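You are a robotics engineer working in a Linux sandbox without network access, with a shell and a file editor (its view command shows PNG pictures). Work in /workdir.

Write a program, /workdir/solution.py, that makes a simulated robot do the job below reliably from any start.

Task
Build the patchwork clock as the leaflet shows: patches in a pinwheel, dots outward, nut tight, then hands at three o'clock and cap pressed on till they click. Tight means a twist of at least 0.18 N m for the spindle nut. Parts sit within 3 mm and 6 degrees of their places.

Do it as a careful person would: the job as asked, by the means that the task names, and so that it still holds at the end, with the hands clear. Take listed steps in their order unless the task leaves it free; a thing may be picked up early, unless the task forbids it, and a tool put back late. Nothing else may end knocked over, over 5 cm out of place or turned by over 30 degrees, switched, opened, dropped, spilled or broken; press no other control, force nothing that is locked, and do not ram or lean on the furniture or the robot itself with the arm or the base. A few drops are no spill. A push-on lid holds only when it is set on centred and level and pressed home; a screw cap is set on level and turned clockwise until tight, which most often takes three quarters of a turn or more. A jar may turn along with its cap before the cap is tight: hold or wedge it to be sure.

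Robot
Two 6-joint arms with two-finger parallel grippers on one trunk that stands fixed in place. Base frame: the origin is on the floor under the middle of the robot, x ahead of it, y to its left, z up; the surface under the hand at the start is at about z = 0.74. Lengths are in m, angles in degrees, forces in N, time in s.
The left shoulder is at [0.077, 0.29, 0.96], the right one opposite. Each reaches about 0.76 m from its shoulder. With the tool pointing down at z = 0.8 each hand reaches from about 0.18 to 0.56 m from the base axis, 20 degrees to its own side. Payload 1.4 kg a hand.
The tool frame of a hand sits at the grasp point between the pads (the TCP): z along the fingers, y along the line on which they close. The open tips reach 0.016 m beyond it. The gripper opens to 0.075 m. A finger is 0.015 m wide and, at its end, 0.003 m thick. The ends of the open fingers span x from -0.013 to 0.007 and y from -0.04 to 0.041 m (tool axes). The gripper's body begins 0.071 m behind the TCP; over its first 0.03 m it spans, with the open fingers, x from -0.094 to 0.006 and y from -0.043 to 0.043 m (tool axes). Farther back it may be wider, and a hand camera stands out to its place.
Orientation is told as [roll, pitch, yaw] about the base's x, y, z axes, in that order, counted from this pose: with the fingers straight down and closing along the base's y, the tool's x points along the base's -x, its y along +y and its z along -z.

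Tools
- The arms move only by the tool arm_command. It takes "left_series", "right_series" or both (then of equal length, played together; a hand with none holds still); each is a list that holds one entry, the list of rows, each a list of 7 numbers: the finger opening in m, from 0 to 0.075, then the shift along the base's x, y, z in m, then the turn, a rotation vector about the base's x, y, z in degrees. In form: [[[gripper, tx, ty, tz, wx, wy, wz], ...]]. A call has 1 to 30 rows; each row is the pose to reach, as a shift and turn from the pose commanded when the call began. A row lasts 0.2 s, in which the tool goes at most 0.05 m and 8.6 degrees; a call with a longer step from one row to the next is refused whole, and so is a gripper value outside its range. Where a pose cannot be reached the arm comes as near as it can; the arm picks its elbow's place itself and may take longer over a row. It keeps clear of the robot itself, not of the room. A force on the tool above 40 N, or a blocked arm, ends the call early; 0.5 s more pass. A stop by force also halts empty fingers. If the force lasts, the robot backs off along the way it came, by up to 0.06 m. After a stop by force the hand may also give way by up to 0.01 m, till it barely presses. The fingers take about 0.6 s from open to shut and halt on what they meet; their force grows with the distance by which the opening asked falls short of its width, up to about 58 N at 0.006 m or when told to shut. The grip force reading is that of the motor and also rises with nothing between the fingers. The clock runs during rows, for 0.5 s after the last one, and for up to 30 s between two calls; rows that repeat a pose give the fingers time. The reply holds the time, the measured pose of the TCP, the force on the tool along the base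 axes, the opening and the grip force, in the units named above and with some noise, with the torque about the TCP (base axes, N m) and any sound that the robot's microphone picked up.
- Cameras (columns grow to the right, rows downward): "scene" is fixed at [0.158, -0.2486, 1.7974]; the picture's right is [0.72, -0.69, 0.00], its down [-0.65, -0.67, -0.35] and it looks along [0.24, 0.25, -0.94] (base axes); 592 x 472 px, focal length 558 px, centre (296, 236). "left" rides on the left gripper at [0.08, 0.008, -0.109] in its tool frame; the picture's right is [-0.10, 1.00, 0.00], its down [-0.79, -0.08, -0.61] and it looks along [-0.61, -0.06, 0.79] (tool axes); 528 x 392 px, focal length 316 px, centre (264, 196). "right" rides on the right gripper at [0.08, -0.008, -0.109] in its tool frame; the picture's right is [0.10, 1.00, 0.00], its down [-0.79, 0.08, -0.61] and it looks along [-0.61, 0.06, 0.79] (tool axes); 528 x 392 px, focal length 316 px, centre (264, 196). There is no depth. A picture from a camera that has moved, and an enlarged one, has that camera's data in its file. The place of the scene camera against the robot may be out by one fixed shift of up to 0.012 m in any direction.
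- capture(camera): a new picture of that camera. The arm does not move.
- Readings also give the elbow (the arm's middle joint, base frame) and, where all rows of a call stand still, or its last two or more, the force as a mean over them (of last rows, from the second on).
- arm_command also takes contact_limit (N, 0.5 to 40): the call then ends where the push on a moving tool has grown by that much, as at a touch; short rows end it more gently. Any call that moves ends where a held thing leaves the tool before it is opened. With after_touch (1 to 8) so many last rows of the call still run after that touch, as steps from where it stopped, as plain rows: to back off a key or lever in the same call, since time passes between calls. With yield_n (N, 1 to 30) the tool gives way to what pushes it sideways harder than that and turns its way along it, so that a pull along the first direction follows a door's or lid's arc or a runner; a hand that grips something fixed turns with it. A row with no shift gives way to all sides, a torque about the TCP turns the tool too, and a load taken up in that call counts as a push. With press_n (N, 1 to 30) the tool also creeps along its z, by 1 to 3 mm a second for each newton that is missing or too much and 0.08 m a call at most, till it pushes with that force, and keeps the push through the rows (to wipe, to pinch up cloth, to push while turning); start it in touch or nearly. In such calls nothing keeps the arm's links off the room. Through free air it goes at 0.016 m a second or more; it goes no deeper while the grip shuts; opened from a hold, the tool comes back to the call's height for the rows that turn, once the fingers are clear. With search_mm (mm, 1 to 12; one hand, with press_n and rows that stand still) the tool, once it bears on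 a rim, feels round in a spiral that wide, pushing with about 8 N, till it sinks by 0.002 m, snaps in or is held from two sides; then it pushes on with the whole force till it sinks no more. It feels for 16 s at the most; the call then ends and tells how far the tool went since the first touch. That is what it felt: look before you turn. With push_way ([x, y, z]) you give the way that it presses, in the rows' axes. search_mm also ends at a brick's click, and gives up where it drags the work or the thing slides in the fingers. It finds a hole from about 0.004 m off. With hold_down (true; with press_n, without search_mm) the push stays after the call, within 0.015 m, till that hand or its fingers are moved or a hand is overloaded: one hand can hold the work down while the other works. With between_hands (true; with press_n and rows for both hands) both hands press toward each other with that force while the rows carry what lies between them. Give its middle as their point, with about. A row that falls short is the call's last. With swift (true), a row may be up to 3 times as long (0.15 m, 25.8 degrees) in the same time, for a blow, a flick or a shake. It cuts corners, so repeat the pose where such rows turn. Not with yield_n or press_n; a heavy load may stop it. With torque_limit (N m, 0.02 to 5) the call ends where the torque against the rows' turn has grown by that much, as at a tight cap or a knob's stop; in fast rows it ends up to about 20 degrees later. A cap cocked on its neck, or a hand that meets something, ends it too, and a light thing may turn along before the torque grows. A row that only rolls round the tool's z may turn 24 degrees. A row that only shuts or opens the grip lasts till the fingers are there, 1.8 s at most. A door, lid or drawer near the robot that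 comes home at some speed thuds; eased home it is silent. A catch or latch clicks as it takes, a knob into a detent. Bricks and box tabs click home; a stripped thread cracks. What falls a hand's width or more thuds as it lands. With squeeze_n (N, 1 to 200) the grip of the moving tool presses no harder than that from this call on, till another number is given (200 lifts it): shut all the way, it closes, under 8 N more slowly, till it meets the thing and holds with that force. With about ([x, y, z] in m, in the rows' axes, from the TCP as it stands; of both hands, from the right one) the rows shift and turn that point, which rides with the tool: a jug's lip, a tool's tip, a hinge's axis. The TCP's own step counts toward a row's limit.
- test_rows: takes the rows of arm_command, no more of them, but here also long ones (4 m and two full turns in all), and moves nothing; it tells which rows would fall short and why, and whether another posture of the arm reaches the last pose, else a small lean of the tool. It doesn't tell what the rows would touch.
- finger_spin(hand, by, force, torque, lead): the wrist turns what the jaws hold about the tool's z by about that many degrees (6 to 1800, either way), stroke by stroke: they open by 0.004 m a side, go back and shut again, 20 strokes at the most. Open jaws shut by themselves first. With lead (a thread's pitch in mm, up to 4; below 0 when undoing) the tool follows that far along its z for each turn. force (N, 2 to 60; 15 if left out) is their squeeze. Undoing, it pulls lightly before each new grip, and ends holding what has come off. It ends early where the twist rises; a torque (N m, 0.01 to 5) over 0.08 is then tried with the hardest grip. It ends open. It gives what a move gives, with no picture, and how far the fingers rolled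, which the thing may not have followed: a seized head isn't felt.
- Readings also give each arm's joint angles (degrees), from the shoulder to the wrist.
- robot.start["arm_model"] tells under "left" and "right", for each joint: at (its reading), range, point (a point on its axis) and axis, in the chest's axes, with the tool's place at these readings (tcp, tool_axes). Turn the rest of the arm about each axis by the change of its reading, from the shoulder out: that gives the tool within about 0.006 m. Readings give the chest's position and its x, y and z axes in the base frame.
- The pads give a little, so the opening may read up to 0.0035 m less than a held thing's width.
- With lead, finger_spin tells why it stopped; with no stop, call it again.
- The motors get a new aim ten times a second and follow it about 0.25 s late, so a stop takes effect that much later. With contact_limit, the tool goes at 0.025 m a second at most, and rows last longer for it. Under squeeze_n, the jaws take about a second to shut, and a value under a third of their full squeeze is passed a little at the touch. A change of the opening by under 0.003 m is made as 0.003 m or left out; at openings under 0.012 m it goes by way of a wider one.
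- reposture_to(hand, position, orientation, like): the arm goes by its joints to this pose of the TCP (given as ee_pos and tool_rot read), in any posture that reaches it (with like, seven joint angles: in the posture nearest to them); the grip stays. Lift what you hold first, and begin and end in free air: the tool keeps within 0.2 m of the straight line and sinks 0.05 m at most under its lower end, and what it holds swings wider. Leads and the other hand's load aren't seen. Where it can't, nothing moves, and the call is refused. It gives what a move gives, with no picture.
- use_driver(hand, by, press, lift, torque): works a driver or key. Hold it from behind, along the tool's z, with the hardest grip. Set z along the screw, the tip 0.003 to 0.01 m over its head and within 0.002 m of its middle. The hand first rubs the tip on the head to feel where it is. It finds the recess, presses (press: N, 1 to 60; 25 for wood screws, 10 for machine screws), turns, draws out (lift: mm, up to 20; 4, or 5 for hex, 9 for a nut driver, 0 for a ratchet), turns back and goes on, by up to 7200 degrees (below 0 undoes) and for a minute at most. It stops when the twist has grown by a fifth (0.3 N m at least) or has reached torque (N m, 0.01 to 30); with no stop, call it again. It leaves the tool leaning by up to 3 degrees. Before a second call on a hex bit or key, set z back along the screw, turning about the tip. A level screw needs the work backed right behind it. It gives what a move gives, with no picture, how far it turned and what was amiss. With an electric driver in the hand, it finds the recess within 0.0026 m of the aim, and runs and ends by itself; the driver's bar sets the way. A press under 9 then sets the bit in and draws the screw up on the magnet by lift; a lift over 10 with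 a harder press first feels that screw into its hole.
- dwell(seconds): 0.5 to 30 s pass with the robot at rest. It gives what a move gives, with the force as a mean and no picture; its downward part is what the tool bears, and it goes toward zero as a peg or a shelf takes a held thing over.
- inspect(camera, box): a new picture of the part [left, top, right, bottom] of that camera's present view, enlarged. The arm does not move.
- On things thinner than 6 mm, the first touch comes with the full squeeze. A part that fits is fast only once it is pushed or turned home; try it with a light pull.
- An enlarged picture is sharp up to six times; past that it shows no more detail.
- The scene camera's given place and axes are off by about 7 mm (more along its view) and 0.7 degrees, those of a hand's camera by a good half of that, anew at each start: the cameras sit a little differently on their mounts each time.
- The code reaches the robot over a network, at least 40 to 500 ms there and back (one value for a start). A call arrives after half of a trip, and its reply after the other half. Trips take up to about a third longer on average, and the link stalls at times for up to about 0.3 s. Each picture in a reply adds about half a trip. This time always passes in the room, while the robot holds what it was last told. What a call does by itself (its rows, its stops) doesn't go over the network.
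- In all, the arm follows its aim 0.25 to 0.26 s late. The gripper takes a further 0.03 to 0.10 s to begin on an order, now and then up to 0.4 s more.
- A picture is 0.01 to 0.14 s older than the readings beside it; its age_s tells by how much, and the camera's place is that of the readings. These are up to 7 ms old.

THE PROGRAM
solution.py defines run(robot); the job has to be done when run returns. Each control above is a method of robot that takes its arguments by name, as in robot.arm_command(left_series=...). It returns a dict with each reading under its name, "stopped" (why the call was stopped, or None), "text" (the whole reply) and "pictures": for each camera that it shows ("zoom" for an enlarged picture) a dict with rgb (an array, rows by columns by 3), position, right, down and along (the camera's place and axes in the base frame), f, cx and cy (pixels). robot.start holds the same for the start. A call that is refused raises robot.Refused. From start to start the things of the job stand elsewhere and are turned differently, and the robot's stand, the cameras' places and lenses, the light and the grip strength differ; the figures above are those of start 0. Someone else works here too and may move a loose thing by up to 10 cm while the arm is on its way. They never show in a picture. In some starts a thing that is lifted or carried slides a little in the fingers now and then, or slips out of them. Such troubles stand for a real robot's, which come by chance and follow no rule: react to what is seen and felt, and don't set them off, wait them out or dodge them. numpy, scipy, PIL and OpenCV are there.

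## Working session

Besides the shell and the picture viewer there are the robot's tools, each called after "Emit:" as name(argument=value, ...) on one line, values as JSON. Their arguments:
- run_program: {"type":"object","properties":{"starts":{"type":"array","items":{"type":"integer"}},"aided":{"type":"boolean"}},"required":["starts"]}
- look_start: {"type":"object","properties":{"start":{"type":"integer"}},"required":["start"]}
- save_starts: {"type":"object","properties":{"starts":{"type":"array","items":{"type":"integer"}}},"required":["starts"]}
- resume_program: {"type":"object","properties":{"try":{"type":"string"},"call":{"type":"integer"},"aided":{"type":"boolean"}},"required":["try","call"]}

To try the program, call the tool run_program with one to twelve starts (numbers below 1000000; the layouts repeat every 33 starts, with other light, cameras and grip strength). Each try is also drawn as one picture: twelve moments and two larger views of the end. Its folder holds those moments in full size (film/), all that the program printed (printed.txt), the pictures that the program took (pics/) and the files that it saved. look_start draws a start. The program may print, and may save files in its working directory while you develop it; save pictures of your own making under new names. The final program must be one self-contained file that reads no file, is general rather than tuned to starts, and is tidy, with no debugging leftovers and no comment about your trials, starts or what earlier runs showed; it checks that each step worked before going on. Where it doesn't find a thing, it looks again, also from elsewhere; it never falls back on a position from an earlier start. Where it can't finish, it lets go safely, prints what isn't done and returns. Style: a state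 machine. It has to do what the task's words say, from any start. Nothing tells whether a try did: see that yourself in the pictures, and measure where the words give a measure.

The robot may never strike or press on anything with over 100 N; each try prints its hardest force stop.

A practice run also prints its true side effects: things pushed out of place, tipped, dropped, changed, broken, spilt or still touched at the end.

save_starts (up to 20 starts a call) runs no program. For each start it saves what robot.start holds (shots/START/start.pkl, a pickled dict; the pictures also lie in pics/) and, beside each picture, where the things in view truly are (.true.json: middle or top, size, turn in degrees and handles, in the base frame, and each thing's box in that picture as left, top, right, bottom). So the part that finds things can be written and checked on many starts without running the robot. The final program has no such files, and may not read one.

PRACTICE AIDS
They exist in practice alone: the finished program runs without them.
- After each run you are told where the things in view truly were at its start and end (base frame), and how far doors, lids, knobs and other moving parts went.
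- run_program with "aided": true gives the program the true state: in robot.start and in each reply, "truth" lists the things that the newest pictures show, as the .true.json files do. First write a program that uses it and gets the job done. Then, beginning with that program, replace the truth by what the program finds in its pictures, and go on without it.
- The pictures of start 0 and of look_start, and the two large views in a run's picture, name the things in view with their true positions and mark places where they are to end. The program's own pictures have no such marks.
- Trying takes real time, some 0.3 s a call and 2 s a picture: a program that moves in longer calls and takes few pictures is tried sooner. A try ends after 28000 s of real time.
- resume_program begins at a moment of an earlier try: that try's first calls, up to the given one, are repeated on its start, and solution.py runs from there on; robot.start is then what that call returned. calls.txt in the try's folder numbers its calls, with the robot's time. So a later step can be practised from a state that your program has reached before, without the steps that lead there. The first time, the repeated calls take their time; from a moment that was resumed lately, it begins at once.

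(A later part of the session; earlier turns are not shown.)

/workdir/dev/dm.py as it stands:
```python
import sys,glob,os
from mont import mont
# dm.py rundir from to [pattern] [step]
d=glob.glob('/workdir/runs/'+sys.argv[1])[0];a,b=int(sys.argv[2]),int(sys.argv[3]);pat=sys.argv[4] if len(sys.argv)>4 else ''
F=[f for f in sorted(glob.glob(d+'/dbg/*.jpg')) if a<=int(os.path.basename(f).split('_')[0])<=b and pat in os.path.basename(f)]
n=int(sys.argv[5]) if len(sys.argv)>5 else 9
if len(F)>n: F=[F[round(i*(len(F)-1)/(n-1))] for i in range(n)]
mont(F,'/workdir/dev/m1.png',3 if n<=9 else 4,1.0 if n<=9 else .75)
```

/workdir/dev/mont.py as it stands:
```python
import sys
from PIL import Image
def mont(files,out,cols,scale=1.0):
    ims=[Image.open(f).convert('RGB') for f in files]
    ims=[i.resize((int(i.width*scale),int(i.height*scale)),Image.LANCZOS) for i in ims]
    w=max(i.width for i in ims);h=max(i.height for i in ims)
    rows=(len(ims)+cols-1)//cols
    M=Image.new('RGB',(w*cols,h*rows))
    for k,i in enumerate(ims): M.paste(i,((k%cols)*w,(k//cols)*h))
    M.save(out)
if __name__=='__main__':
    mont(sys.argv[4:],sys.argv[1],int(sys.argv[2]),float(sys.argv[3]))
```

Emit:
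run_program(starts=[1,2,6,9], aided=true)

```text
start 1: the program ran to its end; ended at 680 s after 632 calls; force stops 0; side effects: none; picture: runs/024_start1/film.png
truly, at the start (base frame, m): clock board middle [0.443, -0.009, 0.782], turned -89.0 degrees; clock patch middle [0.357, 0.148, 0.756], turned 98.0 degrees; clock patch middle [0.36, 0.234, 0.757], turned -36.0 degrees; clock patch middle [0.574, 0.178, 0.756], turned -179.0 degrees; clock patch middle [0.576, 0.283, 0.756], turned 41.0 degrees; hour strip middle [0.562, -0.136, 0.753], turned -87.0 degrees; hour strip middle [0.55, -0.202, 0.753], turned -90.0 degrees; hour strip middle [0.558, -0.284, 0.753], turned 58.0 degrees; hour strip middle [0.476, -0.258, 0.753], turned -86.0 degrees; centre square middle [0.423, -0.128, 0.755], turned 49.0 degrees; spindle nut middle [0.458, -0.204, 0.75], turned 125.0 degrees; hour hand middle [0.381, -0.182, 0.757], turned 166.0 degrees; minute hand middle [0.28, -0.267, 0.744], turned -141.0 degrees; clock parts board middle [0.48, -0.23, 0.746], turned -90.0 degrees; patch board middle [0.465, 0.215, 0.743], turned -90.0 degrees
truly, at the end (base frame, m): clock board middle [0.444, -0.006, 0.782], turned -89.0 degrees; clock patch middle [0.357, 0.148, 0.756], turned 98.0 degrees; clock patch middle [0.36, 0.234, 0.757], turned -36.0 degrees; clock patch middle [0.574, 0.178, 0.756], turned -179.0 degrees; clock patch middle [0.576, 0.283, 0.756], turned 41.0 degrees; hour strip middle [0.562, -0.136, 0.753], turned -87.0 degrees; hour strip middle [0.55, -0.202, 0.753], turned -90.0 degrees; hour strip middle [0.558, -0.284, 0.753], turned 58.0 degrees; hour strip middle [0.476, -0.258, 0.753], turned -86.0 degrees; centre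 square middle [0.431, -0.007, 0.779], turned 91.0 degrees; spindle nut middle [0.458, -0.204, 0.75], turned 125.0 degrees; hour hand middle [0.281, 0.147, 0.744], turned 172.0 degrees; minute hand middle [0.28, -0.267, 0.744], turned -141.0 degrees; patch board middle [0.465, 0.215, 0.743], turned -90.0 degrees; clock parts board middle [0.48, -0.23, 0.746], turned -90.0 degrees; clock leaflet middle [0.762, -0.081, 0.873], turned -91.0 degrees
While in state 'align': the hour hand has turned in the fingers
While in state 'pick': the right arm does not get to where it should
While in state 'pick': the right arm does not get to where it should
While in state 'pick': the hour hand is not in the fingers

start 2: the program ran to its end; ended at 411 s after 359 calls; force stops 0; side effects: none; picture: runs/024_start2/film.png
truly, at the start (base frame, m): clock board middle [0.457, 0.05, 0.782], turned -90.0 degrees; clock patch middle [0.378, 0.178, 0.758], turned 12.0 degrees; clock patch middle [0.386, 0.313, 0.758], turned -45.0 degrees; clock patch middle [0.556, 0.25, 0.758], turned -147.0 degrees; clock patch middle [0.496, 0.343, 0.758], turned -60.0 degrees; hour strip middle [0.534, -0.095, 0.753], turned 0.0 degrees; hour strip middle [0.55, -0.152, 0.753], turned -90.0 degrees; hour strip middle [0.55, -0.208, 0.753], turned -90.0 degrees; hour strip middle [0.584, -0.28, 0.753], turned 19.0 degrees; centre square middle [0.478, -0.106, 0.755], turned 73.0 degrees; spindle nut middle [0.46, -0.18, 0.75], turned 180.0 degrees; hour hand middle [0.419, -0.124, 0.75], turned -87.0 degrees; minute hand middle [0.231, -0.169, 0.744], turned -3.0 degrees; spindle cap middle [0.435, -0.266, 0.752], turned -72.0 degrees; patch board middle [0.465,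 0.265, 0.743], turned -90.0 degrees; clock parts board middle [0.48, -0.18, 0.746], turned -90.0 degrees
truly, at the end (base frame, m): clock board middle [0.456, 0.05, 0.782], turned -90.0 degrees; clock patch middle [0.378, 0.178, 0.758], turned 12.0 degrees; clock patch middle [0.386, 0.313, 0.758], turned -45.0 degrees; clock patch middle [0.556, 0.25, 0.758], turned -147.0 degrees; clock patch middle [0.496, 0.343, 0.758], turned -60.0 degrees; hour strip middle [0.534, -0.095, 0.753], turned 0.0 degrees; hour strip middle [0.55, -0.152, 0.753], turned -90.0 degrees; hour strip middle [0.55, -0.208, 0.753], turned -90.0 degrees; hour strip middle [0.584, -0.28, 0.753], turned 19.0 degrees; centre square middle [0.444, 0.049, 0.779], turned 90.0 degrees; spindle nut middle [0.46, -0.18, 0.75], turned 180.0 degrees; hour hand middle [0.444, 0.031, 0.803], turned -90.0 degrees; minute hand middle [0.231, -0.169, 0.744], turned -3.0 degrees; spindle cap middle [0.435, -0.266, 0.752], turned -72.0 degrees; patch board middle [0.465, 0.265, 0.743], turned -90.0 degrees; clock leaflet middle [0.766, 0.096, 0.873], turned -88.0 degrees
While in state 'plan': there is no way to take the hour hand
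While in state 'plan': there is no way to take the hour hand
While in state 'plan': there is no way to take the hour hand
While in state 'plan': there is no way to take the hour hand

start 6: the program ran to its end; ended at 475 s after 425 calls; force stops 0; side effects: clock hour is still touched; picture: runs/024_start6/film.png
truly, at the start (base frame, m): clock board middle [0.51, 0.055, 0.782], turned -93.0 degrees; clock patch middle [0.425, 0.229, 0.758], turned 139.0 degrees; clock patch middle [0.411, 0.336, 0.756], turned -81.0 degrees; clock patch middle [0.601, 0.195, 0.758], turned 152.0 degrees; clock patch middle [0.558, 0.279, 0.758], turned -13.0 degrees; hour strip middle [0.624, -0.098, 0.753], turned -105.0 degrees; hour strip middle [0.568, -0.099, 0.753], turned 177.0 degrees; hour strip middle [0.618, -0.171, 0.753], turned 18.0 degrees; hour strip middle [0.546, -0.268, 0.753], turned 134.0 degrees; centre square middle [0.562, -0.205, 0.755], turned -78.0 degrees; spindle nut middle [0.498, -0.155, 0.75], turned 82.0 degrees; hour hand middle [0.435, -0.114, 0.757], turned -90.0 degrees; minute hand middle [0.364, -0.244, 0.744], turned -168.0 degrees; spindle cap middle [0.491, -0.282, 0.752], turned -78.0 degrees; patch board middle [0.519, 0.268, 0.743], turned -89.0 degrees
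truly, at the end (base frame, m): clock board middle [0.42, 0.077, 0.782], turned -96.0 degrees; clock patch middle [0.425, 0.229, 0.758], turned 139.0 degrees; clock patch middle [0.411, 0.336, 0.756], turned -81.0 degrees; clock patch middle [0.601, 0.195, 0.758], turned 152.0 degrees; clock patch middle [0.558, 0.279, 0.758], turned -13.0 degrees; hour strip middle [0.624, -0.098, 0.753], turned -105.0 degrees; hour strip middle [0.568, -0.099, 0.753], turned 178.0 degrees; hour strip middle [0.618, -0.171, 0.753], turned 18.0 degrees; hour strip middle [0.546, -0.268, 0.753], turned 134.0 degrees; centre square middle [0.408, 0.078, 0.779], turned -95.0 degrees; spindle nut middle [0.498, -0.155, 0.75], turned 82.0 degrees; hour hand middle [0.411, 0.061, 0.853], turned -95.0 degrees; minute hand middle [0.364, -0.244, 0.744], turned -168.0 degrees; spindle cap middle [0.491, -0.282, 0.752], turned -77.0 degrees; patch board middle [0.519, 0.268, 0.743], turned -89.0 degrees; clock parts board middle [0.53, -0.18, 0.746], turned -90.0 degrees
While in state 'calibrate': the views of the clock do not agree
While in state 'align': the hour hand has turned in the fingers
While in state 'align': the hour hand has turned in the fingers
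While in state 'bring': the clock has moved, or the hour hand has slid in the fingers

start 9: the program ran to its end; ended at 331 s after 382 calls; force stops 0; side effects: none; picture: runs/024_start9/film.png
truly, at the start (base frame, m): clock board middle [0.479, 0.061, 0.782], turned -87.0 degrees; clock patch middle [0.415, 0.215, 0.758], turned 0.0 degrees; clock patch middle [0.404, 0.394, 0.752], turned -71.0 degrees; clock patch middle [0.571, 0.204, 0.757], turned -58.0 degrees; clock patch middle [0.546, 0.36, 0.758], turned -29.0 degrees; hour strip middle [0.55, -0.096, 0.753], turned -90.0 degrees; hour strip middle [0.55, -0.152, 0.753], turned -90.0 degrees; hour strip middle [0.421, -0.244, 0.753], turned -10.0 degrees; hour strip middle [0.585, -0.275, 0.753], turned 179.0 degrees; centre square middle [0.46, -0.11, 0.755], turned -90.0 degrees; spindle nut middle [0.462, -0.154, 0.75], turned 83.0 degrees; hour hand middle [0.415, -0.07, 0.752], turned -93.0 degrees; minute hand middle [0.276, -0.186, 0.744], turned 58.0 degrees; spindle cap middle [0.487, -0.23, 0.752], turned -133.0 degrees; patch board middle [0.465, 0.265, 0.743], turned -90.0 degrees; clock parts board middle [0.48, -0.18, 0.746], turned -90.0 degrees
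truly, at the end (base frame, m): clock board middle [0.478, 0.061, 0.782], turned -87.0 degrees; clock patch middle [0.415, 0.215, 0.758], turned 0.0 degrees; clock patch middle [0.404, 0.394, 0.752], turned -71.0 degrees; clock patch middle [0.571, 0.204, 0.757], turned -58.0 degrees; clock patch middle [0.546, 0.36, 0.758], turned -29.0 degrees; hour strip middle [0.55, -0.096, 0.753], turned -90.0 degrees; hour strip middle [0.55, -0.152, 0.753], turned -90.0 degrees; hour strip middle [0.421, -0.244, 0.753], turned -10.0 degrees; hour strip middle [0.585, -0.275, 0.753], turned 179.0 degrees; centre square middle [0.466, 0.06, 0.779], turned -176.0 degrees; spindle nut middle [0.462, -0.154, 0.75], turned 83.0 degrees; hour hand middle [0.51, 0.019, 0.775], turned -176.0 degrees; minute hand middle [0.276, -0.186, 0.744], turned 58.0 degrees; spindle cap middle [0.487, -0.23, 0.752], turned -133.0 degrees; patch board middle [0.465, 0.265, 0.743], turned -90.0 degrees; clock parts board middle [0.48, -0.18, 0.746], turned -90.0 degrees
While in state 'pick': the centre square is not where it was
While in state 'pick': the centre square is not where it was
While in state 'insert': the hour hand does not go in
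While in state 'plan': there is no way to take the hour hand
```

```bash
cd /workdir && dev/tr 024_start2 60 999 'PART|plan|seat|insert|sank|lower|click|RESULT|TROUBLE|TEXT|KEY' 190 | grep -v STATE
```

```text
[72] PART centre square 1
[72] plan right 1.67 open 38.60 [0. 1.81 23.04] q [25.52 49.34 81.98 37.06 -11.95 -40.45] pitch 18.00
[91] KEY left_mean force [-2.02, -1.19, -0.51]
[91] KEY right_mean force [0.16, -0.07, 0.07]
[93] seating right 1.26 open 39.06 [0. 0. 0.]
[98] seat [1.81 -11.78 -80.46 -0.68 2.79 -0.41] ledge 55.00 gap 25.46 aside 11.63 F [-5.9 -4.9 0.]
[101] seat [-5.09 0.83 -82.79 -0.23 0.38 0.29] ledge 55.00 gap 27.79 aside 4.84 F [0.7 -0.4 0.6]
[104] seat [3.07 0.67 -58.43 0.22 -2.33 -0.06] ledge 55.00 gap 3.43 aside 3.72 F [-0.3 -0.3 -0.8]
[107] seat [1.56 -0.76 -58.74 1.18 -0.97 -0.39] ledge 55.00 gap 3.74 aside 2.06 F [0.2 1.5 0.9]
[110] seat [-0.76 1.93 -58.79 0.77 -1.22 0.] ledge 55.00 gap 3.79 aside 2.38 F [-0.1 0.3 0.7]
[113] seat [0.89 -0.03 -58.76 0.96 -1.08 -0.16] ledge 55.00 gap 3.76 aside 1.43 F [1.3 1.7 0.3]
[116] seat [0.62 0.04 -56.75 1.15 -1.08 -0.06] ledge 55.00 gap 1.75 aside 1.02 F [-3.7 -4.5 -0.9]
[117] sank 2 2 [0.01 0.7 0.33 -0.07 0.01 0.11] [-2.06 -1.95 -7.8] [0.4 -0.1 2.3]
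[120] insert [2.16 1.44 -49.5 1.65 -1.72 0.01] gap -5.50 depth 0.00 sight [0.74 0.05 -0.67]
[122] seat [2.16 1.44 -49.49 1.63 -1.71 0.01] ledge 39.00 gap 10.49 aside 3.29 F [-0.6 0.5 0.2]
[125] seat [2.49 1.73 -40.17 0.96 -1.14 -0.18] ledge 39.00 gap 1.17 aside 3.37 F [5.8 6. 0.]
[128] seat [-0.05 0.01 -40.44 0.6 -0.62 -0.12] ledge 39.00 gap 1.44 aside 0.40 F [2.2 2.4 1.5]
[129] sank 2 2 [0.07 0.55 0.29 0.02 -0.02 0.02] [-2.47 -1.63 -6.3] [1.2 1.1 2.9]
[132] insert [1.73 1.79 -34.83 1.1 -1.14 -0.14] gap -4.17 depth 0.00 sight [0.75 0.06 -0.66]
[134] seat [1.73 1.79 -34.83 1.09 -1.16 -0.14] ledge 28.50 gap 6.33 aside 3.26 F [1.2 -0.4 0.5]
[137] seat [1.6 1.77 -28.92 0.7 -0.91 -0.1] ledge 28.50 gap 0.42 aside 2.52 F [5. 4.6 1.]
[140] seat [-0.43 -0.42 -29.19 0.23 -0.45 -0.16] ledge 28.50 gap 0.69 aside 0.38 F [3. 1.9 0.5]
[143] seat [-0.44 -0.43 -29.19 0.24 -0.43 -0.16] ledge 28.50 gap 0.69 aside 0.39 F [0.6 -0.4 0.2]
[146] seat [-0.43 -0.42 -29.2 0.22 -0.43 -0.16] ledge 28.50 gap 0.70 aside 0.38 F [0.6 0.4 -0.5]
[149] seat [-0.41 -0.43 -29.21 0.23 -0.47 -0.18] ledge 28.50 gap 0.71 aside 0.37 F [0.3 -0.6 -0.9]
[152] seat [-0.41 -0.42 -29.21 0.23 -0.47 -0.16] ledge 28.50 gap 0.71 aside 0.36 F [-0.5 -0.1 -0.4]
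[153] sank 2 2 [-0.04 0.7 -0. 0.06 -0.02 0.01] [-1.29 -1.87 -6.22] [-2.2 -3.5 1.9]
[156] insert [0.52 0.73 -23.73 0.72 -0.91 -0.09] gap -4.77 depth 0.00 sight [0.75 0.07 -0.65]
[158] seat [0.52 0.73 -23.74 0.7 -0.92 -0.1] ledge 28.50 gap -4.76 aside 0.72 F [0.9 0.2 -1.1]
[160] lower [0.52 0.73 -23.73 0.71 -0.9 -0.1]
[162] sank 2 2 [0.03 0.48 -0.04 -0.03 -0.08 -0.07] [-0.91 -0.77 -4.08] [-1.9 -1.5 2.6]
[165] lower [0.22 0.7 -0.03 0.68 -1.31 0.38]
[171] RESULT centre square 0.89 [-0.19 -0.68 -0.22 -0.53 -1.02 0.03]
[171] PART hour hand 1
[171] plan left 1.11 open 33.78 [-1.81 0. 18.54] q [-48.67 66.31 49.95 47. -11.24 -34.71] pitch 18.00
[191] seating left 0.83 open 33.80 [0. 0. 29.]
[196] seat [3.22 -3.62 -35.09 -1.31 -1.49 -0.71] ledge 26.00 gap 9.09 aside 5.57 F [2.2 -1.2 -0.1]
[199] seat [-0.11 0.29 -35.65 -0.23 -0.67 0.33] ledge 26.00 gap 9.65 aside 0.52 F [0.3 -0.6 -1.3]
[202] seat [-0.47 -0.53 -28.04 -0.35 -0.27 -0.4] ledge 26.00 gap 2.04 aside 0.89 F [1.2 -1.9 -0.2]
[205] seat [0.17 0.55 -28.07 -0. -0.48 -0.34] ledge 26.00 gap 2.07 aside 0.74 F [-1.8 1.6 -0.1]
[206] sank 2 2 [-0.04 0.78 0.06 -0.12 -0.02 0.02] [-1.65 0.52 -6.1] [-1.4 0.7 2.6]
[209] insert [1.41 -0.58 -23.18 -0.48 -0.77 -0.23] gap -2.82 depth 0.00 sight [-0.08 -0.76 -0.65]
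[211] seat [1.37 -0.64 -23.25 -0.49 -0.71 -0.19] ledge 20.00 gap 3.25 aside 2.33 F [0.7 0.3 0.6]
[214] seat [0.37 -0.02 -23.16 -0.35 -0.53 -0.24] ledge 20.00 gap 3.16 aside 1.15 F [-0.4 0.6 0.3]
[217] seat [-0.53 0.08 -23.24 -0.37 -0.57 -0.29] ledge 20.00 gap 3.24 aside 0.39 F [0.4 -1.2 -0.5]
[220] seat [0.8 -0.47 -17.84 -0.32 -1.18 -0.33] ledge 10.00 gap 7.84 aside 1.77 F [-0.4 1.1 -0.7]
[223] seat [-0.75 0.51 -14.58 -0.81 -0.36 0.05] ledge 10.00 gap 4.58 aside 0.05 F [2.9 -1.6 -0.4]
[226] seat [0.45 2.31 -7.73 -0.56 -0.64 0.23] ledge 10.00 gap -2.27 aside 2.77 F [2.5 -1.6 0.6]
[228] lower [0.55 3.31 -6.94 -0.3 -0.6 0.19]
[230] sank 2 2 [-0.06 0.57 0.08 -0.36 0. 0.1] [-0.69 -0.18 -4.53] [-2.2 1.2 2.9]
[233] lower [-0.02 -0.79 -2.69 -1.29 0.93 0.56]
[235] sank 2 2 [-0.03 0.18 0.04 -0.07 -0.02 0.] [-0.5 -0.01 -1.49] [-4.5 2.4 3.9]
[238] lower [0.04 -0.9 -2.73 -1.41 0.5 -0.06]
[239] sank 1 8 [0.02 0.36 0.09 -0.19 0.02 0.] [-0.5 0.52 -3.07] [-0.2 0.8 9.1]
[242] click 0 [-0.4 -0.92 -2.42 -1.38 0.65 -0.02]
[243] sank 1 14 [-0.06 0.47 0.08 -0.1 0.02 0.] [-1.35 0.33 -3.84] [-4.7 2.3 15.6]
[246] click 0 [-0.42 -1.33 -2.83 -1.54 0.33 -0.04]
[247] KEY heard snap
[247] TEXT heard: snap
[247] sank 1 20 [-0.05 0.68 0.15 -0.23 0.08 -0.01] [-1.6 0.8 -5.69] [-1.4 0.4 19.5]
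[250] click 0 [0.19 1.48 1.59 -4.27 -0.82 2.78]
[251] sank 1 26 [-0.08 0.97 0.47 -0.12 0.21 -0.02] [-4.45 2.59 -9.32] [-2.8 1.3 26.8]
[254] click 0 [0.16 1.13 1.2 -3.97 -0.82 2.63]
[255] sank 1 32 [-0.06 1.3 0.55 -0.15 0.1 0.] [-5.59 3.12 -12.08] [-0.6 0.6 30.7]
[258] click 0 [0.56 1.25 0.83 0.35 -5.38 -0.32]
[264] RESULT hour hand 0.37 [-0.66 -4.69 -6.97 -1.7 0.65 0.08]
[265] RESULT hour hand 0.38 [-0.59 -4.45 -7.57 6.4 -0.97 -1.55]
[265] PART hour hand 2
[274] plan right 7.07 open 25.00 [-5.06 -10.09 4.5] q [57.7 46.73 108.62 -27.49 -66.9 6.67] pitch 22.04
[287] PART hour hand 3
[296] plan left 1.02 open 33.98 [-0.25 -0.05 17.89] q [-6.92 34.32 118.43 10.28 -42.76 27.] pitch 6.00
[311] PART hour hand 4
[319] plan right 3.65 open 33.98 [2.52 0.54 17.93] q [31.48 42.11 83.41 34.53 29.06 54.04] pitch -10.00
[334] PART hour hand 5
[349] plan none
[349] TROUBLE there is no way to take the hour hand
[349] PART hour hand 6
[353] plan none
[353] TROUBLE there is no way to take the hour hand
[353] PART hour hand 7
[356] plan none
[356] TROUBLE there is no way to take the hour hand
[356] PART hour hand 8
[359] plan none
[359] TROUBLE there is no way to take the hour hand
```

```bash
cd /workdir && python3 dev/dm.py 024_start2 194 266 'hand' 12
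```

```text
(no output)
```

View /workdir/dev/m1.png

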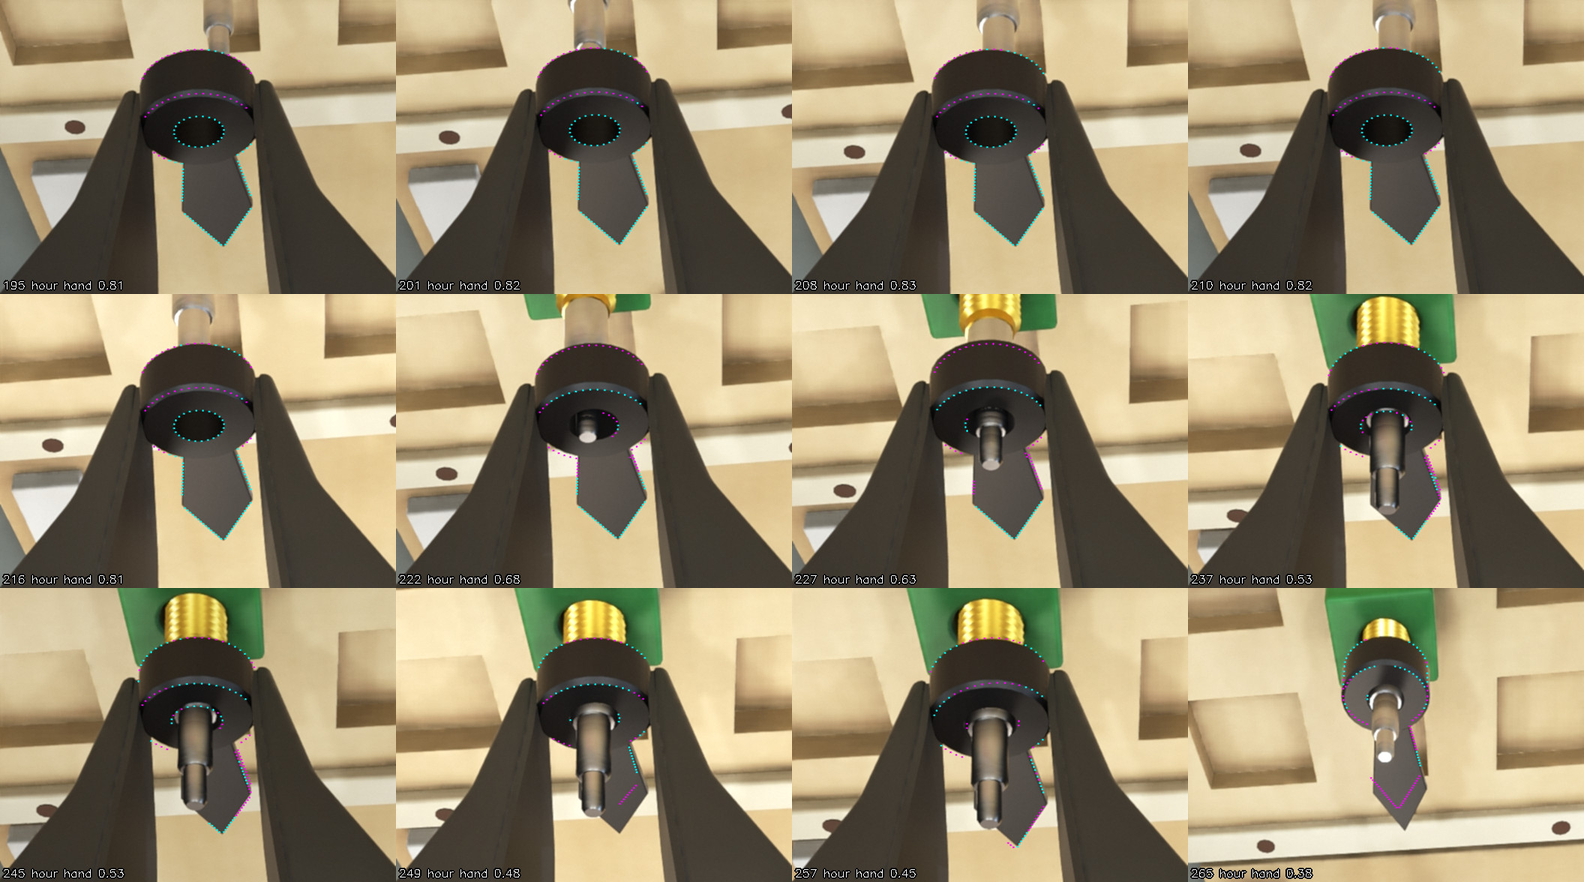

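```bash
cd /workdir && dev/tr 024_start1 130 330 'PART|plan|seat|insert|lower|click|RESULT|TROUBLE|TEXT|KEY' 150 | grep -v STATE | tail -32; echo; dev/tr 024_start6 0 999 'PART|plan|calibrated|offsets|RESULT|TROUBLE|TEXT' 190 | grep -v STATE; echo; dev/tr 024_start9 0 999 'PART|plan|approach|insert|RESULT|TROUBLE|TEXT' 170 | grep -v STATE
```

```text
[235] seat [-0.44 -0.36 -36.38 -0.28 0.54 -0.09] ledge 28.50 gap 7.88 aside 0.27 F [-0.8 -2.6 -1.5]
[238] seat [-0.67 -0.62 -35.33 -0.48 0.67 -0.07] ledge 28.50 gap 6.83 aside 0.07 F [3.4 3.5 1.6]
[241] seat [-1.55 -1.47 -35.26 -0.6 0.8 -0.17] ledge 28.50 gap 6.76 aside 1.29 F [0.2 -0.7 -0.2]
[244] seat [-1.35 -0.55 -35.41 -0.33 0.84 -0.08] ledge 28.50 gap 6.91 aside 0.71 F [1.9 2.3 -0.2]
[247] seat [-1.56 -1.71 -34.72 -0.61 0.75 -0.18] ledge 28.50 gap 6.22 aside 1.48 F [-2.7 -2.1 0.6]
[250] seat [-1.21 -1.11 -34.79 -0.54 0.71 -0.19] ledge 28.50 gap 6.29 aside 0.80 F [-5. -3.8 -1.3]
[253] seat [-1.22 -1.04 -34.41 -0.45 0.79 -0.06] ledge 28.50 gap 5.91 aside 0.75 F [-0.3 0.1 -0.5]
[256] seat [0.18 0.12 -29.14 -0.09 0.28 -0.05] ledge 28.50 gap 0.64 aside 0.44 F [-3.9 -2.4 -1.8]
[259] seat [0.19 0.1 -29.11 -0.05 0.23 -0.05] ledge 28.50 gap 0.61 aside 0.43 F [-0.4 -0.8 -0.3]
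[262] seat [-0.04 0. -29.15 0. 0.26 -0.06] ledge 28.50 gap 0.65 aside 0.20 F [-5.8 -5.1 -1.2]
[266] insert [-0.07 -0.1 -27.38 -0.1 0.14 -0.02] gap -1.12 depth 0.00 sight [-0.05 0.59 -0.81]
[268] seat [-0.13 0.53 -28.22 0.09 0.19 -0.] ledge 28.50 gap -0.28 aside 0.51 F [0.8 0.8 0.7]
[271] seat [0.28 0.3 -28.27 2.54 0.21 0.11] ledge 28.50 gap -0.23 aside 0.33 F [0.7 1.1 0.]
[274] seat [0.73 1.06 -27.43 1.52 -1.1 -0.48] ledge 28.50 gap -1.07 aside 0.93 F [5.2 4.7 1.]
[277] seat [-0.09 1.11 -28.22 0.81 -1.38 -0.12] ledge 28.50 gap -0.28 aside 1.06 F [2.4 2.2 -0.5]
[280] seat [-1.11 -0.24 -32.54 0.42 -0.64 -0.02] ledge 28.50 gap 4.04 aside 0.54 F [-6. -5.3 -1.3]
[283] seat [0.38 0.35 -28.27 0.74 -1.05 0.01] ledge 28.50 gap -0.23 aside 0.43 F [-5.2 -3.8 -0.8]
[286] seat [0.35 0.34 -28.39 0.74 -1.07 0.02] ledge 28.50 gap -0.11 aside 0.45 F [-4.1 -2.3 -0.6]
[289] seat [0.21 0.22 -28.92 0.69 -0.97 0.06] ledge 28.50 gap 0.42 aside 0.45 F [-0.6 -0.6 -0.9]
[292] seat [0.21 0.22 -28.93 0.71 -0.97 0.08] ledge 28.50 gap 0.43 aside 0.46 F [-2. -2.2 -0.5]
[295] seat [0.14 0.16 -29.15 0.63 -0.96 0.03] ledge 28.50 gap 0.65 aside 0.45 F [1. 0.9 -0.4]
[299] insert [0.67 0.7 -26.99 0.74 -1.19 0.01] gap -1.51 depth -0.97 sight [-0.07 0.62 -0.78]
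[301] seat [0.57 1.54 -28.04 0.93 -1.18 -0.01] ledge 28.50 gap -0.46 aside 1.50 F [0.1 0.5 0.5]
[304] seat [0.07 0.82 -29.57 0.51 -1.02 0.02] ledge 28.50 gap 1.07 aside 1.13 F [0. 0.2 -0.3]
[307] seat [0.6 1.27 -28.35 0.61 -1.09 -0.] ledge 28.50 gap -0.15 aside 1.35 F [1.7 1.9 1.]
[310] seat [-0.63 0.09 -31.26 -0. -0.67 0.03] ledge 28.50 gap 2.76 aside 0.66 F [2.5 1.7 1.5]
[313] seat [-1.12 -0.36 -31.21 -0.1 -0.52 0.04] ledge 28.50 gap 2.71 aside 0.49 F [2.7 2.3 0.7]
[316] seat [-1.07 -0.35 -31.21 -0.02 -0.57 0.05] ledge 28.50 gap 2.71 aside 0.44 F [-2.2 -2. -0.6]
[319] seat [-0.29 -0.33 -31.21 -0.09 -0.71 -0.] ledge 28.50 gap 2.71 aside 0.45 F [-1.3 -0.8 0.]
[322] seat [-0.3 -0.34 -31.25 -0.18 -0.73 0.02] ledge 28.50 gap 2.75 aside 0.43 F [0.1 -0.1 -1.5]
[325] seat [-0.29 -0.36 -31.23 -0.17 -0.71 -0.01] ledge 28.50 gap 2.73 aside 0.43 F [-1.8 -1.2 -0.8]
[328] seat [-0.87 -0.03 -31.84 0.05 -0.55 0.01] ledge 28.50 gap 3.34 aside 0.57 F [-0.7 -1. 0.2]

[33] offsets [408.77 68.38 0.13 -6.25 -0.21 2.31 -3.21 3. -0.21 0.11 -0.03 0.09 -0.45 -1.4 0.74 0.59 1.8 -1.29 1.91 -0.38 0.09 -0.22] [24.09 5.53 1.81 0.54 0.54 3.25]
[33] calibrated 12 85.12 [6.7 -3.35 -3.2 -3.5] [408.46 68.04 769.58] -6.27
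[33] TROUBLE the views of the clock do not agree
[63] offsets [400.79 77.17 -0.04 -5.49 0. 0.26 0.26 1.45 -0.09 0.85 0.06 -0.08 -0. 0.04 1.15 -0.03 2.15 -1.39 1.02 -0.07 -0.14 -0.31] [0.98 0.84 1.1 0.64 0.54 0.81]
[63] calibrated 12 2.84 [12.45 -7.05 -6.45 -7.4] [399.09 78.03 768.75] -5.35
[102] PART centre square 1
[109] plan right 0.85 open 38.60 [-1.03 0. 22.81] q [10.73 60.42 58.98 45.35 1.73 0.57] pitch 12.00
[277] RESULT centre square 0.76 [0.17 -0.2 -0.15 1.14 -0.99 1.25]
[277] PART hour hand 1
[277] plan right 0.68 open 33.78 [1.03 0. 18.31] q [29.54 42.96 91.46 36.39 11.84 59.2] pitch 12.00
[299] TROUBLE the hour hand has turned in the fingers
[306] PART hour hand 3
[306] plan left 0.11 open 33.78 [-0.26 0. 17.89] q [-61.01 52.5 78.67 41.58 -2.77 -29.3] pitch 6.00
[312] PART hour hand 4
[312] plan left 0.63 open 33.99 [-0.24 -0.11 17.89] q [-61.53 58.11 67.72 46.71 -2.33 -24.63] pitch 6.00
[347] TROUBLE the hour hand has turned in the fingers
[354] PART hour hand 6
[354] plan left 0.63 open 33.99 [-0.24 -0.11 17.89] q [-51.08 56.84 70.21 45.21 1.79 15.52] pitch 6.00
[368] PART hour hand 7
[374] plan left 13.58 open 33.78 [-3.4 0. -9.93] q [-51.55 46.62 93.73 10.52 -20.04 -30.49] pitch -150.00
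[402] PART hour hand 8
[406] plan right 3.41 open 33.99 [2.33 1.09 17.93] q [32.93 26.8 130.58 27.77 -4.05 31.63] pitch -10.00
[425] TROUBLE the clock has moved, or the hour hand has slid in the fingers

[72] PART centre square 1
[72] plan left 2.13 open 38.60 [2.6 0. 23.08] q [-45.41 68.54 44.07 43.43 -16.45 -44.02] pitch 24.00
[77] approach 0.91 [-1.54 -1.13 -0. -0. -0. 0.16] [12.4 1.04 0.24 -1.69 -0.18 -0.] 0.00
[79] TROUBLE the centre square is not where it was
[80] PART centre square 2
[85] plan left 2.20 open 38.60 [-0. 2.6 23.08] q [-45.68 69.69 41.76 44.57 -16.43 -43.95] pitch 24.00
[90] approach 0.92 [-1.22 0.34 -0. -0. 0. 0.49] [14.16 4.11 0.65 -1.6 -0.31 -0.] 0.00
[92] TROUBLE the centre square is not where it was
[93] PART centre square 3
[97] plan right 2.26 open 38.60 [-2.6 0. 23.08] q [20.45 46.68 87.63 39.59 23.75 67.25] pitch 24.00
[101] approach 0.89 [-1.81 0. -0. -0. 0. -0.05] [1.87 3.06 -3.4 1.06 0.19 0.] 0.00
[134] insert [0.26 0.09 -49.12 0.68 -0.93 -0.33] gap -5.88 depth 0.00 sight [0.81 0.07 -0.58]
[179] insert [-0.15 -0.07 -28.62 0.74 -0.89 0.] gap 0.12 depth 0.00 sight [0.82 0.06 -0.57]
[188] insert [1.27 0.73 -22.74 1.18 -1.11 0.34] gap -5.76 depth 0.15 sight [0.81 0.05 -0.58]
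[208] RESULT centre square 0.86 [0.48 -0.47 -0.72 -1.03 -1.1 0.05]
[208] PART hour hand 1
[208] plan left 0.50 open 33.89 [-0.26 0.13 17.89] q [-44.65 50.6 81.34 25.84 -16.36 -47.04] pitch 6.00
[211] approach 0.94 [0. 0. 0. -0.03 1.27 -0.7] [1.41 -3.34 -1.99 0. 0. 0.] 0.20
[271] insert [-0.25 0.96 -20.62 0.05 0.2 -0.06] gap 0.62 depth 0.00 sight [-0.08 -0.59 -0.8]
[286] insert [-0.02 0.89 -19.73 -0.05 0.19 -0.11] gap -0.27 depth 0.54 sight [-0.08 -0.59 -0.8]
[301] insert [-0.24 0.48 -19.98 -0.07 0.28 -0.16] gap -0.02 depth 0.31 sight [-0.08 -0.59 -0.8]
[307] insert [-0.3 0.43 -20.06 -0.1 0.43 -0.11] gap 0.06 depth 0.29 sight [-0.08 -0.59 -0.8]
[340] insert [-0.22 0.13 -20.08 -0.12 0.29 -0.23] gap 0.08 depth 0.34 sight [-0.08 -0.59 -0.8]
[346] insert [-0.22 0.2 -19.98 -0.09 0.28 -0.24] gap -0.02 depth 0.41 sight [-0.08 -0.59 -0.8]
[352] insert [-0.27 0.31 -19.85 -0.03 0.46 -0.2] gap -0.15 depth 0.40 sight [-0.08 -0.59 -0.8]
[361] insert [-0.25 0.1 -20.02 -0.04 0.43 -0.23] gap 0.02 depth 0.27 sight [-0.08 -0.59 -0.8]
[370] insert [-0.24 0.18 -19.88 -0. 0.5 -0.23] gap -0.12 depth 0.29 sight [-0.08 -0.59 -0.8]
[370] TROUBLE the hour hand does not go in
[376] RESULT hour hand 0.20 [2.66 -0.93 -8.02 12.34 -28.08 -2.83]
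[377] RESULT hour hand 0.08 [5.9 8.81 34.77 -8.8 12.18 -2.84]
[377] PART hour hand 2
[382] plan none
[382] TROUBLE there is no way to take the hour hand
```

```bash
cd /workdir && dev/tr 024_start9 211 275 'held|seat|sank|steer' 150 | grep -v STATE | head -50; python3 dev/dm.py 024_start9 222 377 'hand' 8; cp dev/m1.png dev/m2.png;  python3 dev/dm.py 024_start6 277 348 'hand' 12
```

```text
[213] steer [-1.67 0.79 -0.05 0.24 0.29 0.09]
[215] steer [-1.63 0.17 -0.28 0.21 0.25 0.15]
[217] steer [0.89 -1.17 -0.24 0.06 -0.37 0.08]
[219] steer [-1.55 -0.52 -3.22 0.22 0.11 0.02]
[221] steer [-0.77 -0.12 -2.85 0.43 -0.14 0.25]
[223] steer [0.45 -0.5 -0.31 0.39 -0.48 0.44]
[226] held 0.88 0.69 [1.19 -0.27 -1.41 -0.07 -1.25 -2.11] w 16.80
[226] seating left 0.12 open 33.89 [0. 0. 29.]
[228] held 0.79 0.81 [0.13 -0.15 -0.16 1.53 -0.03 -0.41] w 16.80
[230] held 0.79 0.81 [-0.03 0.03 0.05 -0.22 -0.01 0.04] w 16.80
[231] seat [0.91 3.55 -44.39 1.13 -1.42 -0.76] ledge 26.00 gap 18.39 aside 3.45 F [-1.1 1. -0.1]
[233] held 0.74 0.81 [-1.09 -0.19 0.85 -0.01 0.35 -0.21] w 16.80
[234] seat [-2.24 0.02 -44.31 -0.6 -0.48 -0.09] ledge 26.00 gap 18.31 aside 1.76 F [-1.2 1.7 -0.2]
[236] held 0.57 0.81 [-1.47 0.09 1.93 -0.83 -1.09 0.28] w 16.80
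[237] seat [0.88 0.7 -22.3 0.58 -0.1 0.19] ledge 20.00 gap 2.30 aside 1.47 F [0.8 -0.2 -1.2]
[239] held 0.57 0.82 [-0.51 0.04 0.75 -0.38 -0.3 0.13] w 16.80
[240] seat [-0.39 1.59 -21.58 0.95 0.58 0.28] ledge 20.00 gap 1.58 aside 1.28 F [-0.7 1.7 1.]
[242] held 0.59 0.82 [-0.81 -0.02 1.1 -0.29 -0.38 0.04] w 16.80
[243] seat [-0.56 2.23 -20.62 1.23 0.93 0.3] ledge 20.00 gap 0.62 aside 2.14 F [-2.6 1.4 0.3]
[245] held 0.57 0.82 [0.28 -0.04 -0.36 0.21 0.12 -0.09] w 16.80
[246] seat [-1.8 1.61 -23.37 0.48 0.41 -0.33] ledge 20.00 gap 3.37 aside 1.63 F [2.6 -1.9 0.6]
[248] held 0.56 0.82 [0.24 0.03 -0.33 0.04 0.12 0.02] w 16.80
[249] seat [-1.77 1.31 -23.67 0.37 0.39 -0.32] ledge 20.00 gap 3.67 aside 1.42 F [-1.4 0.7 -0.1]
[251] held 0.59 0.82 [-0.17 -0.01 0.23 0.02 -0.08 -0.02] w 16.80
[252] seat [-1.75 1.5 -23.46 0.43 0.36 -0.33] ledge 20.00 gap 3.46 aside 1.52 F [-0.4 0.9 0.]
[254] held 0.57 0.82 [-0.09 -0.04 0.13 0.03 -0.05 -0.04] w 16.80
[255] seat [-1.43 2.25 -23.53 0.15 0.55 -0.02] ledge 20.00 gap 3.53 aside 1.94 F [-1.9 1.5 -0.5]
[257] held 0.57 0.82 [-0.02 0.03 0.04 -0.16 -0.01 0.03] w 16.80
[258] seat [-0.77 1.62 -23.52 0.04 0.62 -0.02] ledge 20.00 gap 3.52 aside 1.14 F [0.3 -0.1 0.]
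[260] held 0.55 0.82 [0.35 0.02 -0.48 0.09 0.17 0.01] w 16.80
[261] seat [-1.02 0.99 -24.04 -0.24 0.59 -0.01] ledge 20.00 gap 4.04 aside 0.65 F [2.8 -1.2 0.5]
[263] held 0.56 0.82 [-0.48 -0.04 0.65 0.02 -0.27 -0.05] w 16.80
[264] seat [-0.47 1.09 -21.35 -0.09 0.34 -0.04] ledge 20.00 gap 1.35 aside 0.83 F [-2.9 2.3 -1.1]
[266] held 0.56 0.82 [0.31 0.03 -0.41 0.05 0.14 0.02] w 16.80
[267] seat [-0.5 0.75 -21.75 -0.24 0.3 -0.02] ledge 20.00 gap 1.75 aside 0.41 F [-0.1 0.6 -0.7]
[268] sank 2 2 [0.06 0.3 0.04 -0.16 -0.12 -0.09] [-0.09 0.21 -2.54] [-3.8 2.5 3.]
[270] held 0.57 0.82 [-0.3 -0.02 0.39 0.02 -0.36 -0.04] w 16.80
[272] held 0.56 0.82 [-0.09 0.01 0.11 -0.09 -0.02 0.03] w 16.80
[273] seat [-0.22 1.38 -20.08 0.08 0.29 -0.03] ledge 20.00 gap 0.08 aside 1.38 F [-2. -0.5 1.4]
[275] held 0.58 0.82 [-0.16 -0.02 0.23 -0.04 -0.08 -0.03] w 16.80
```

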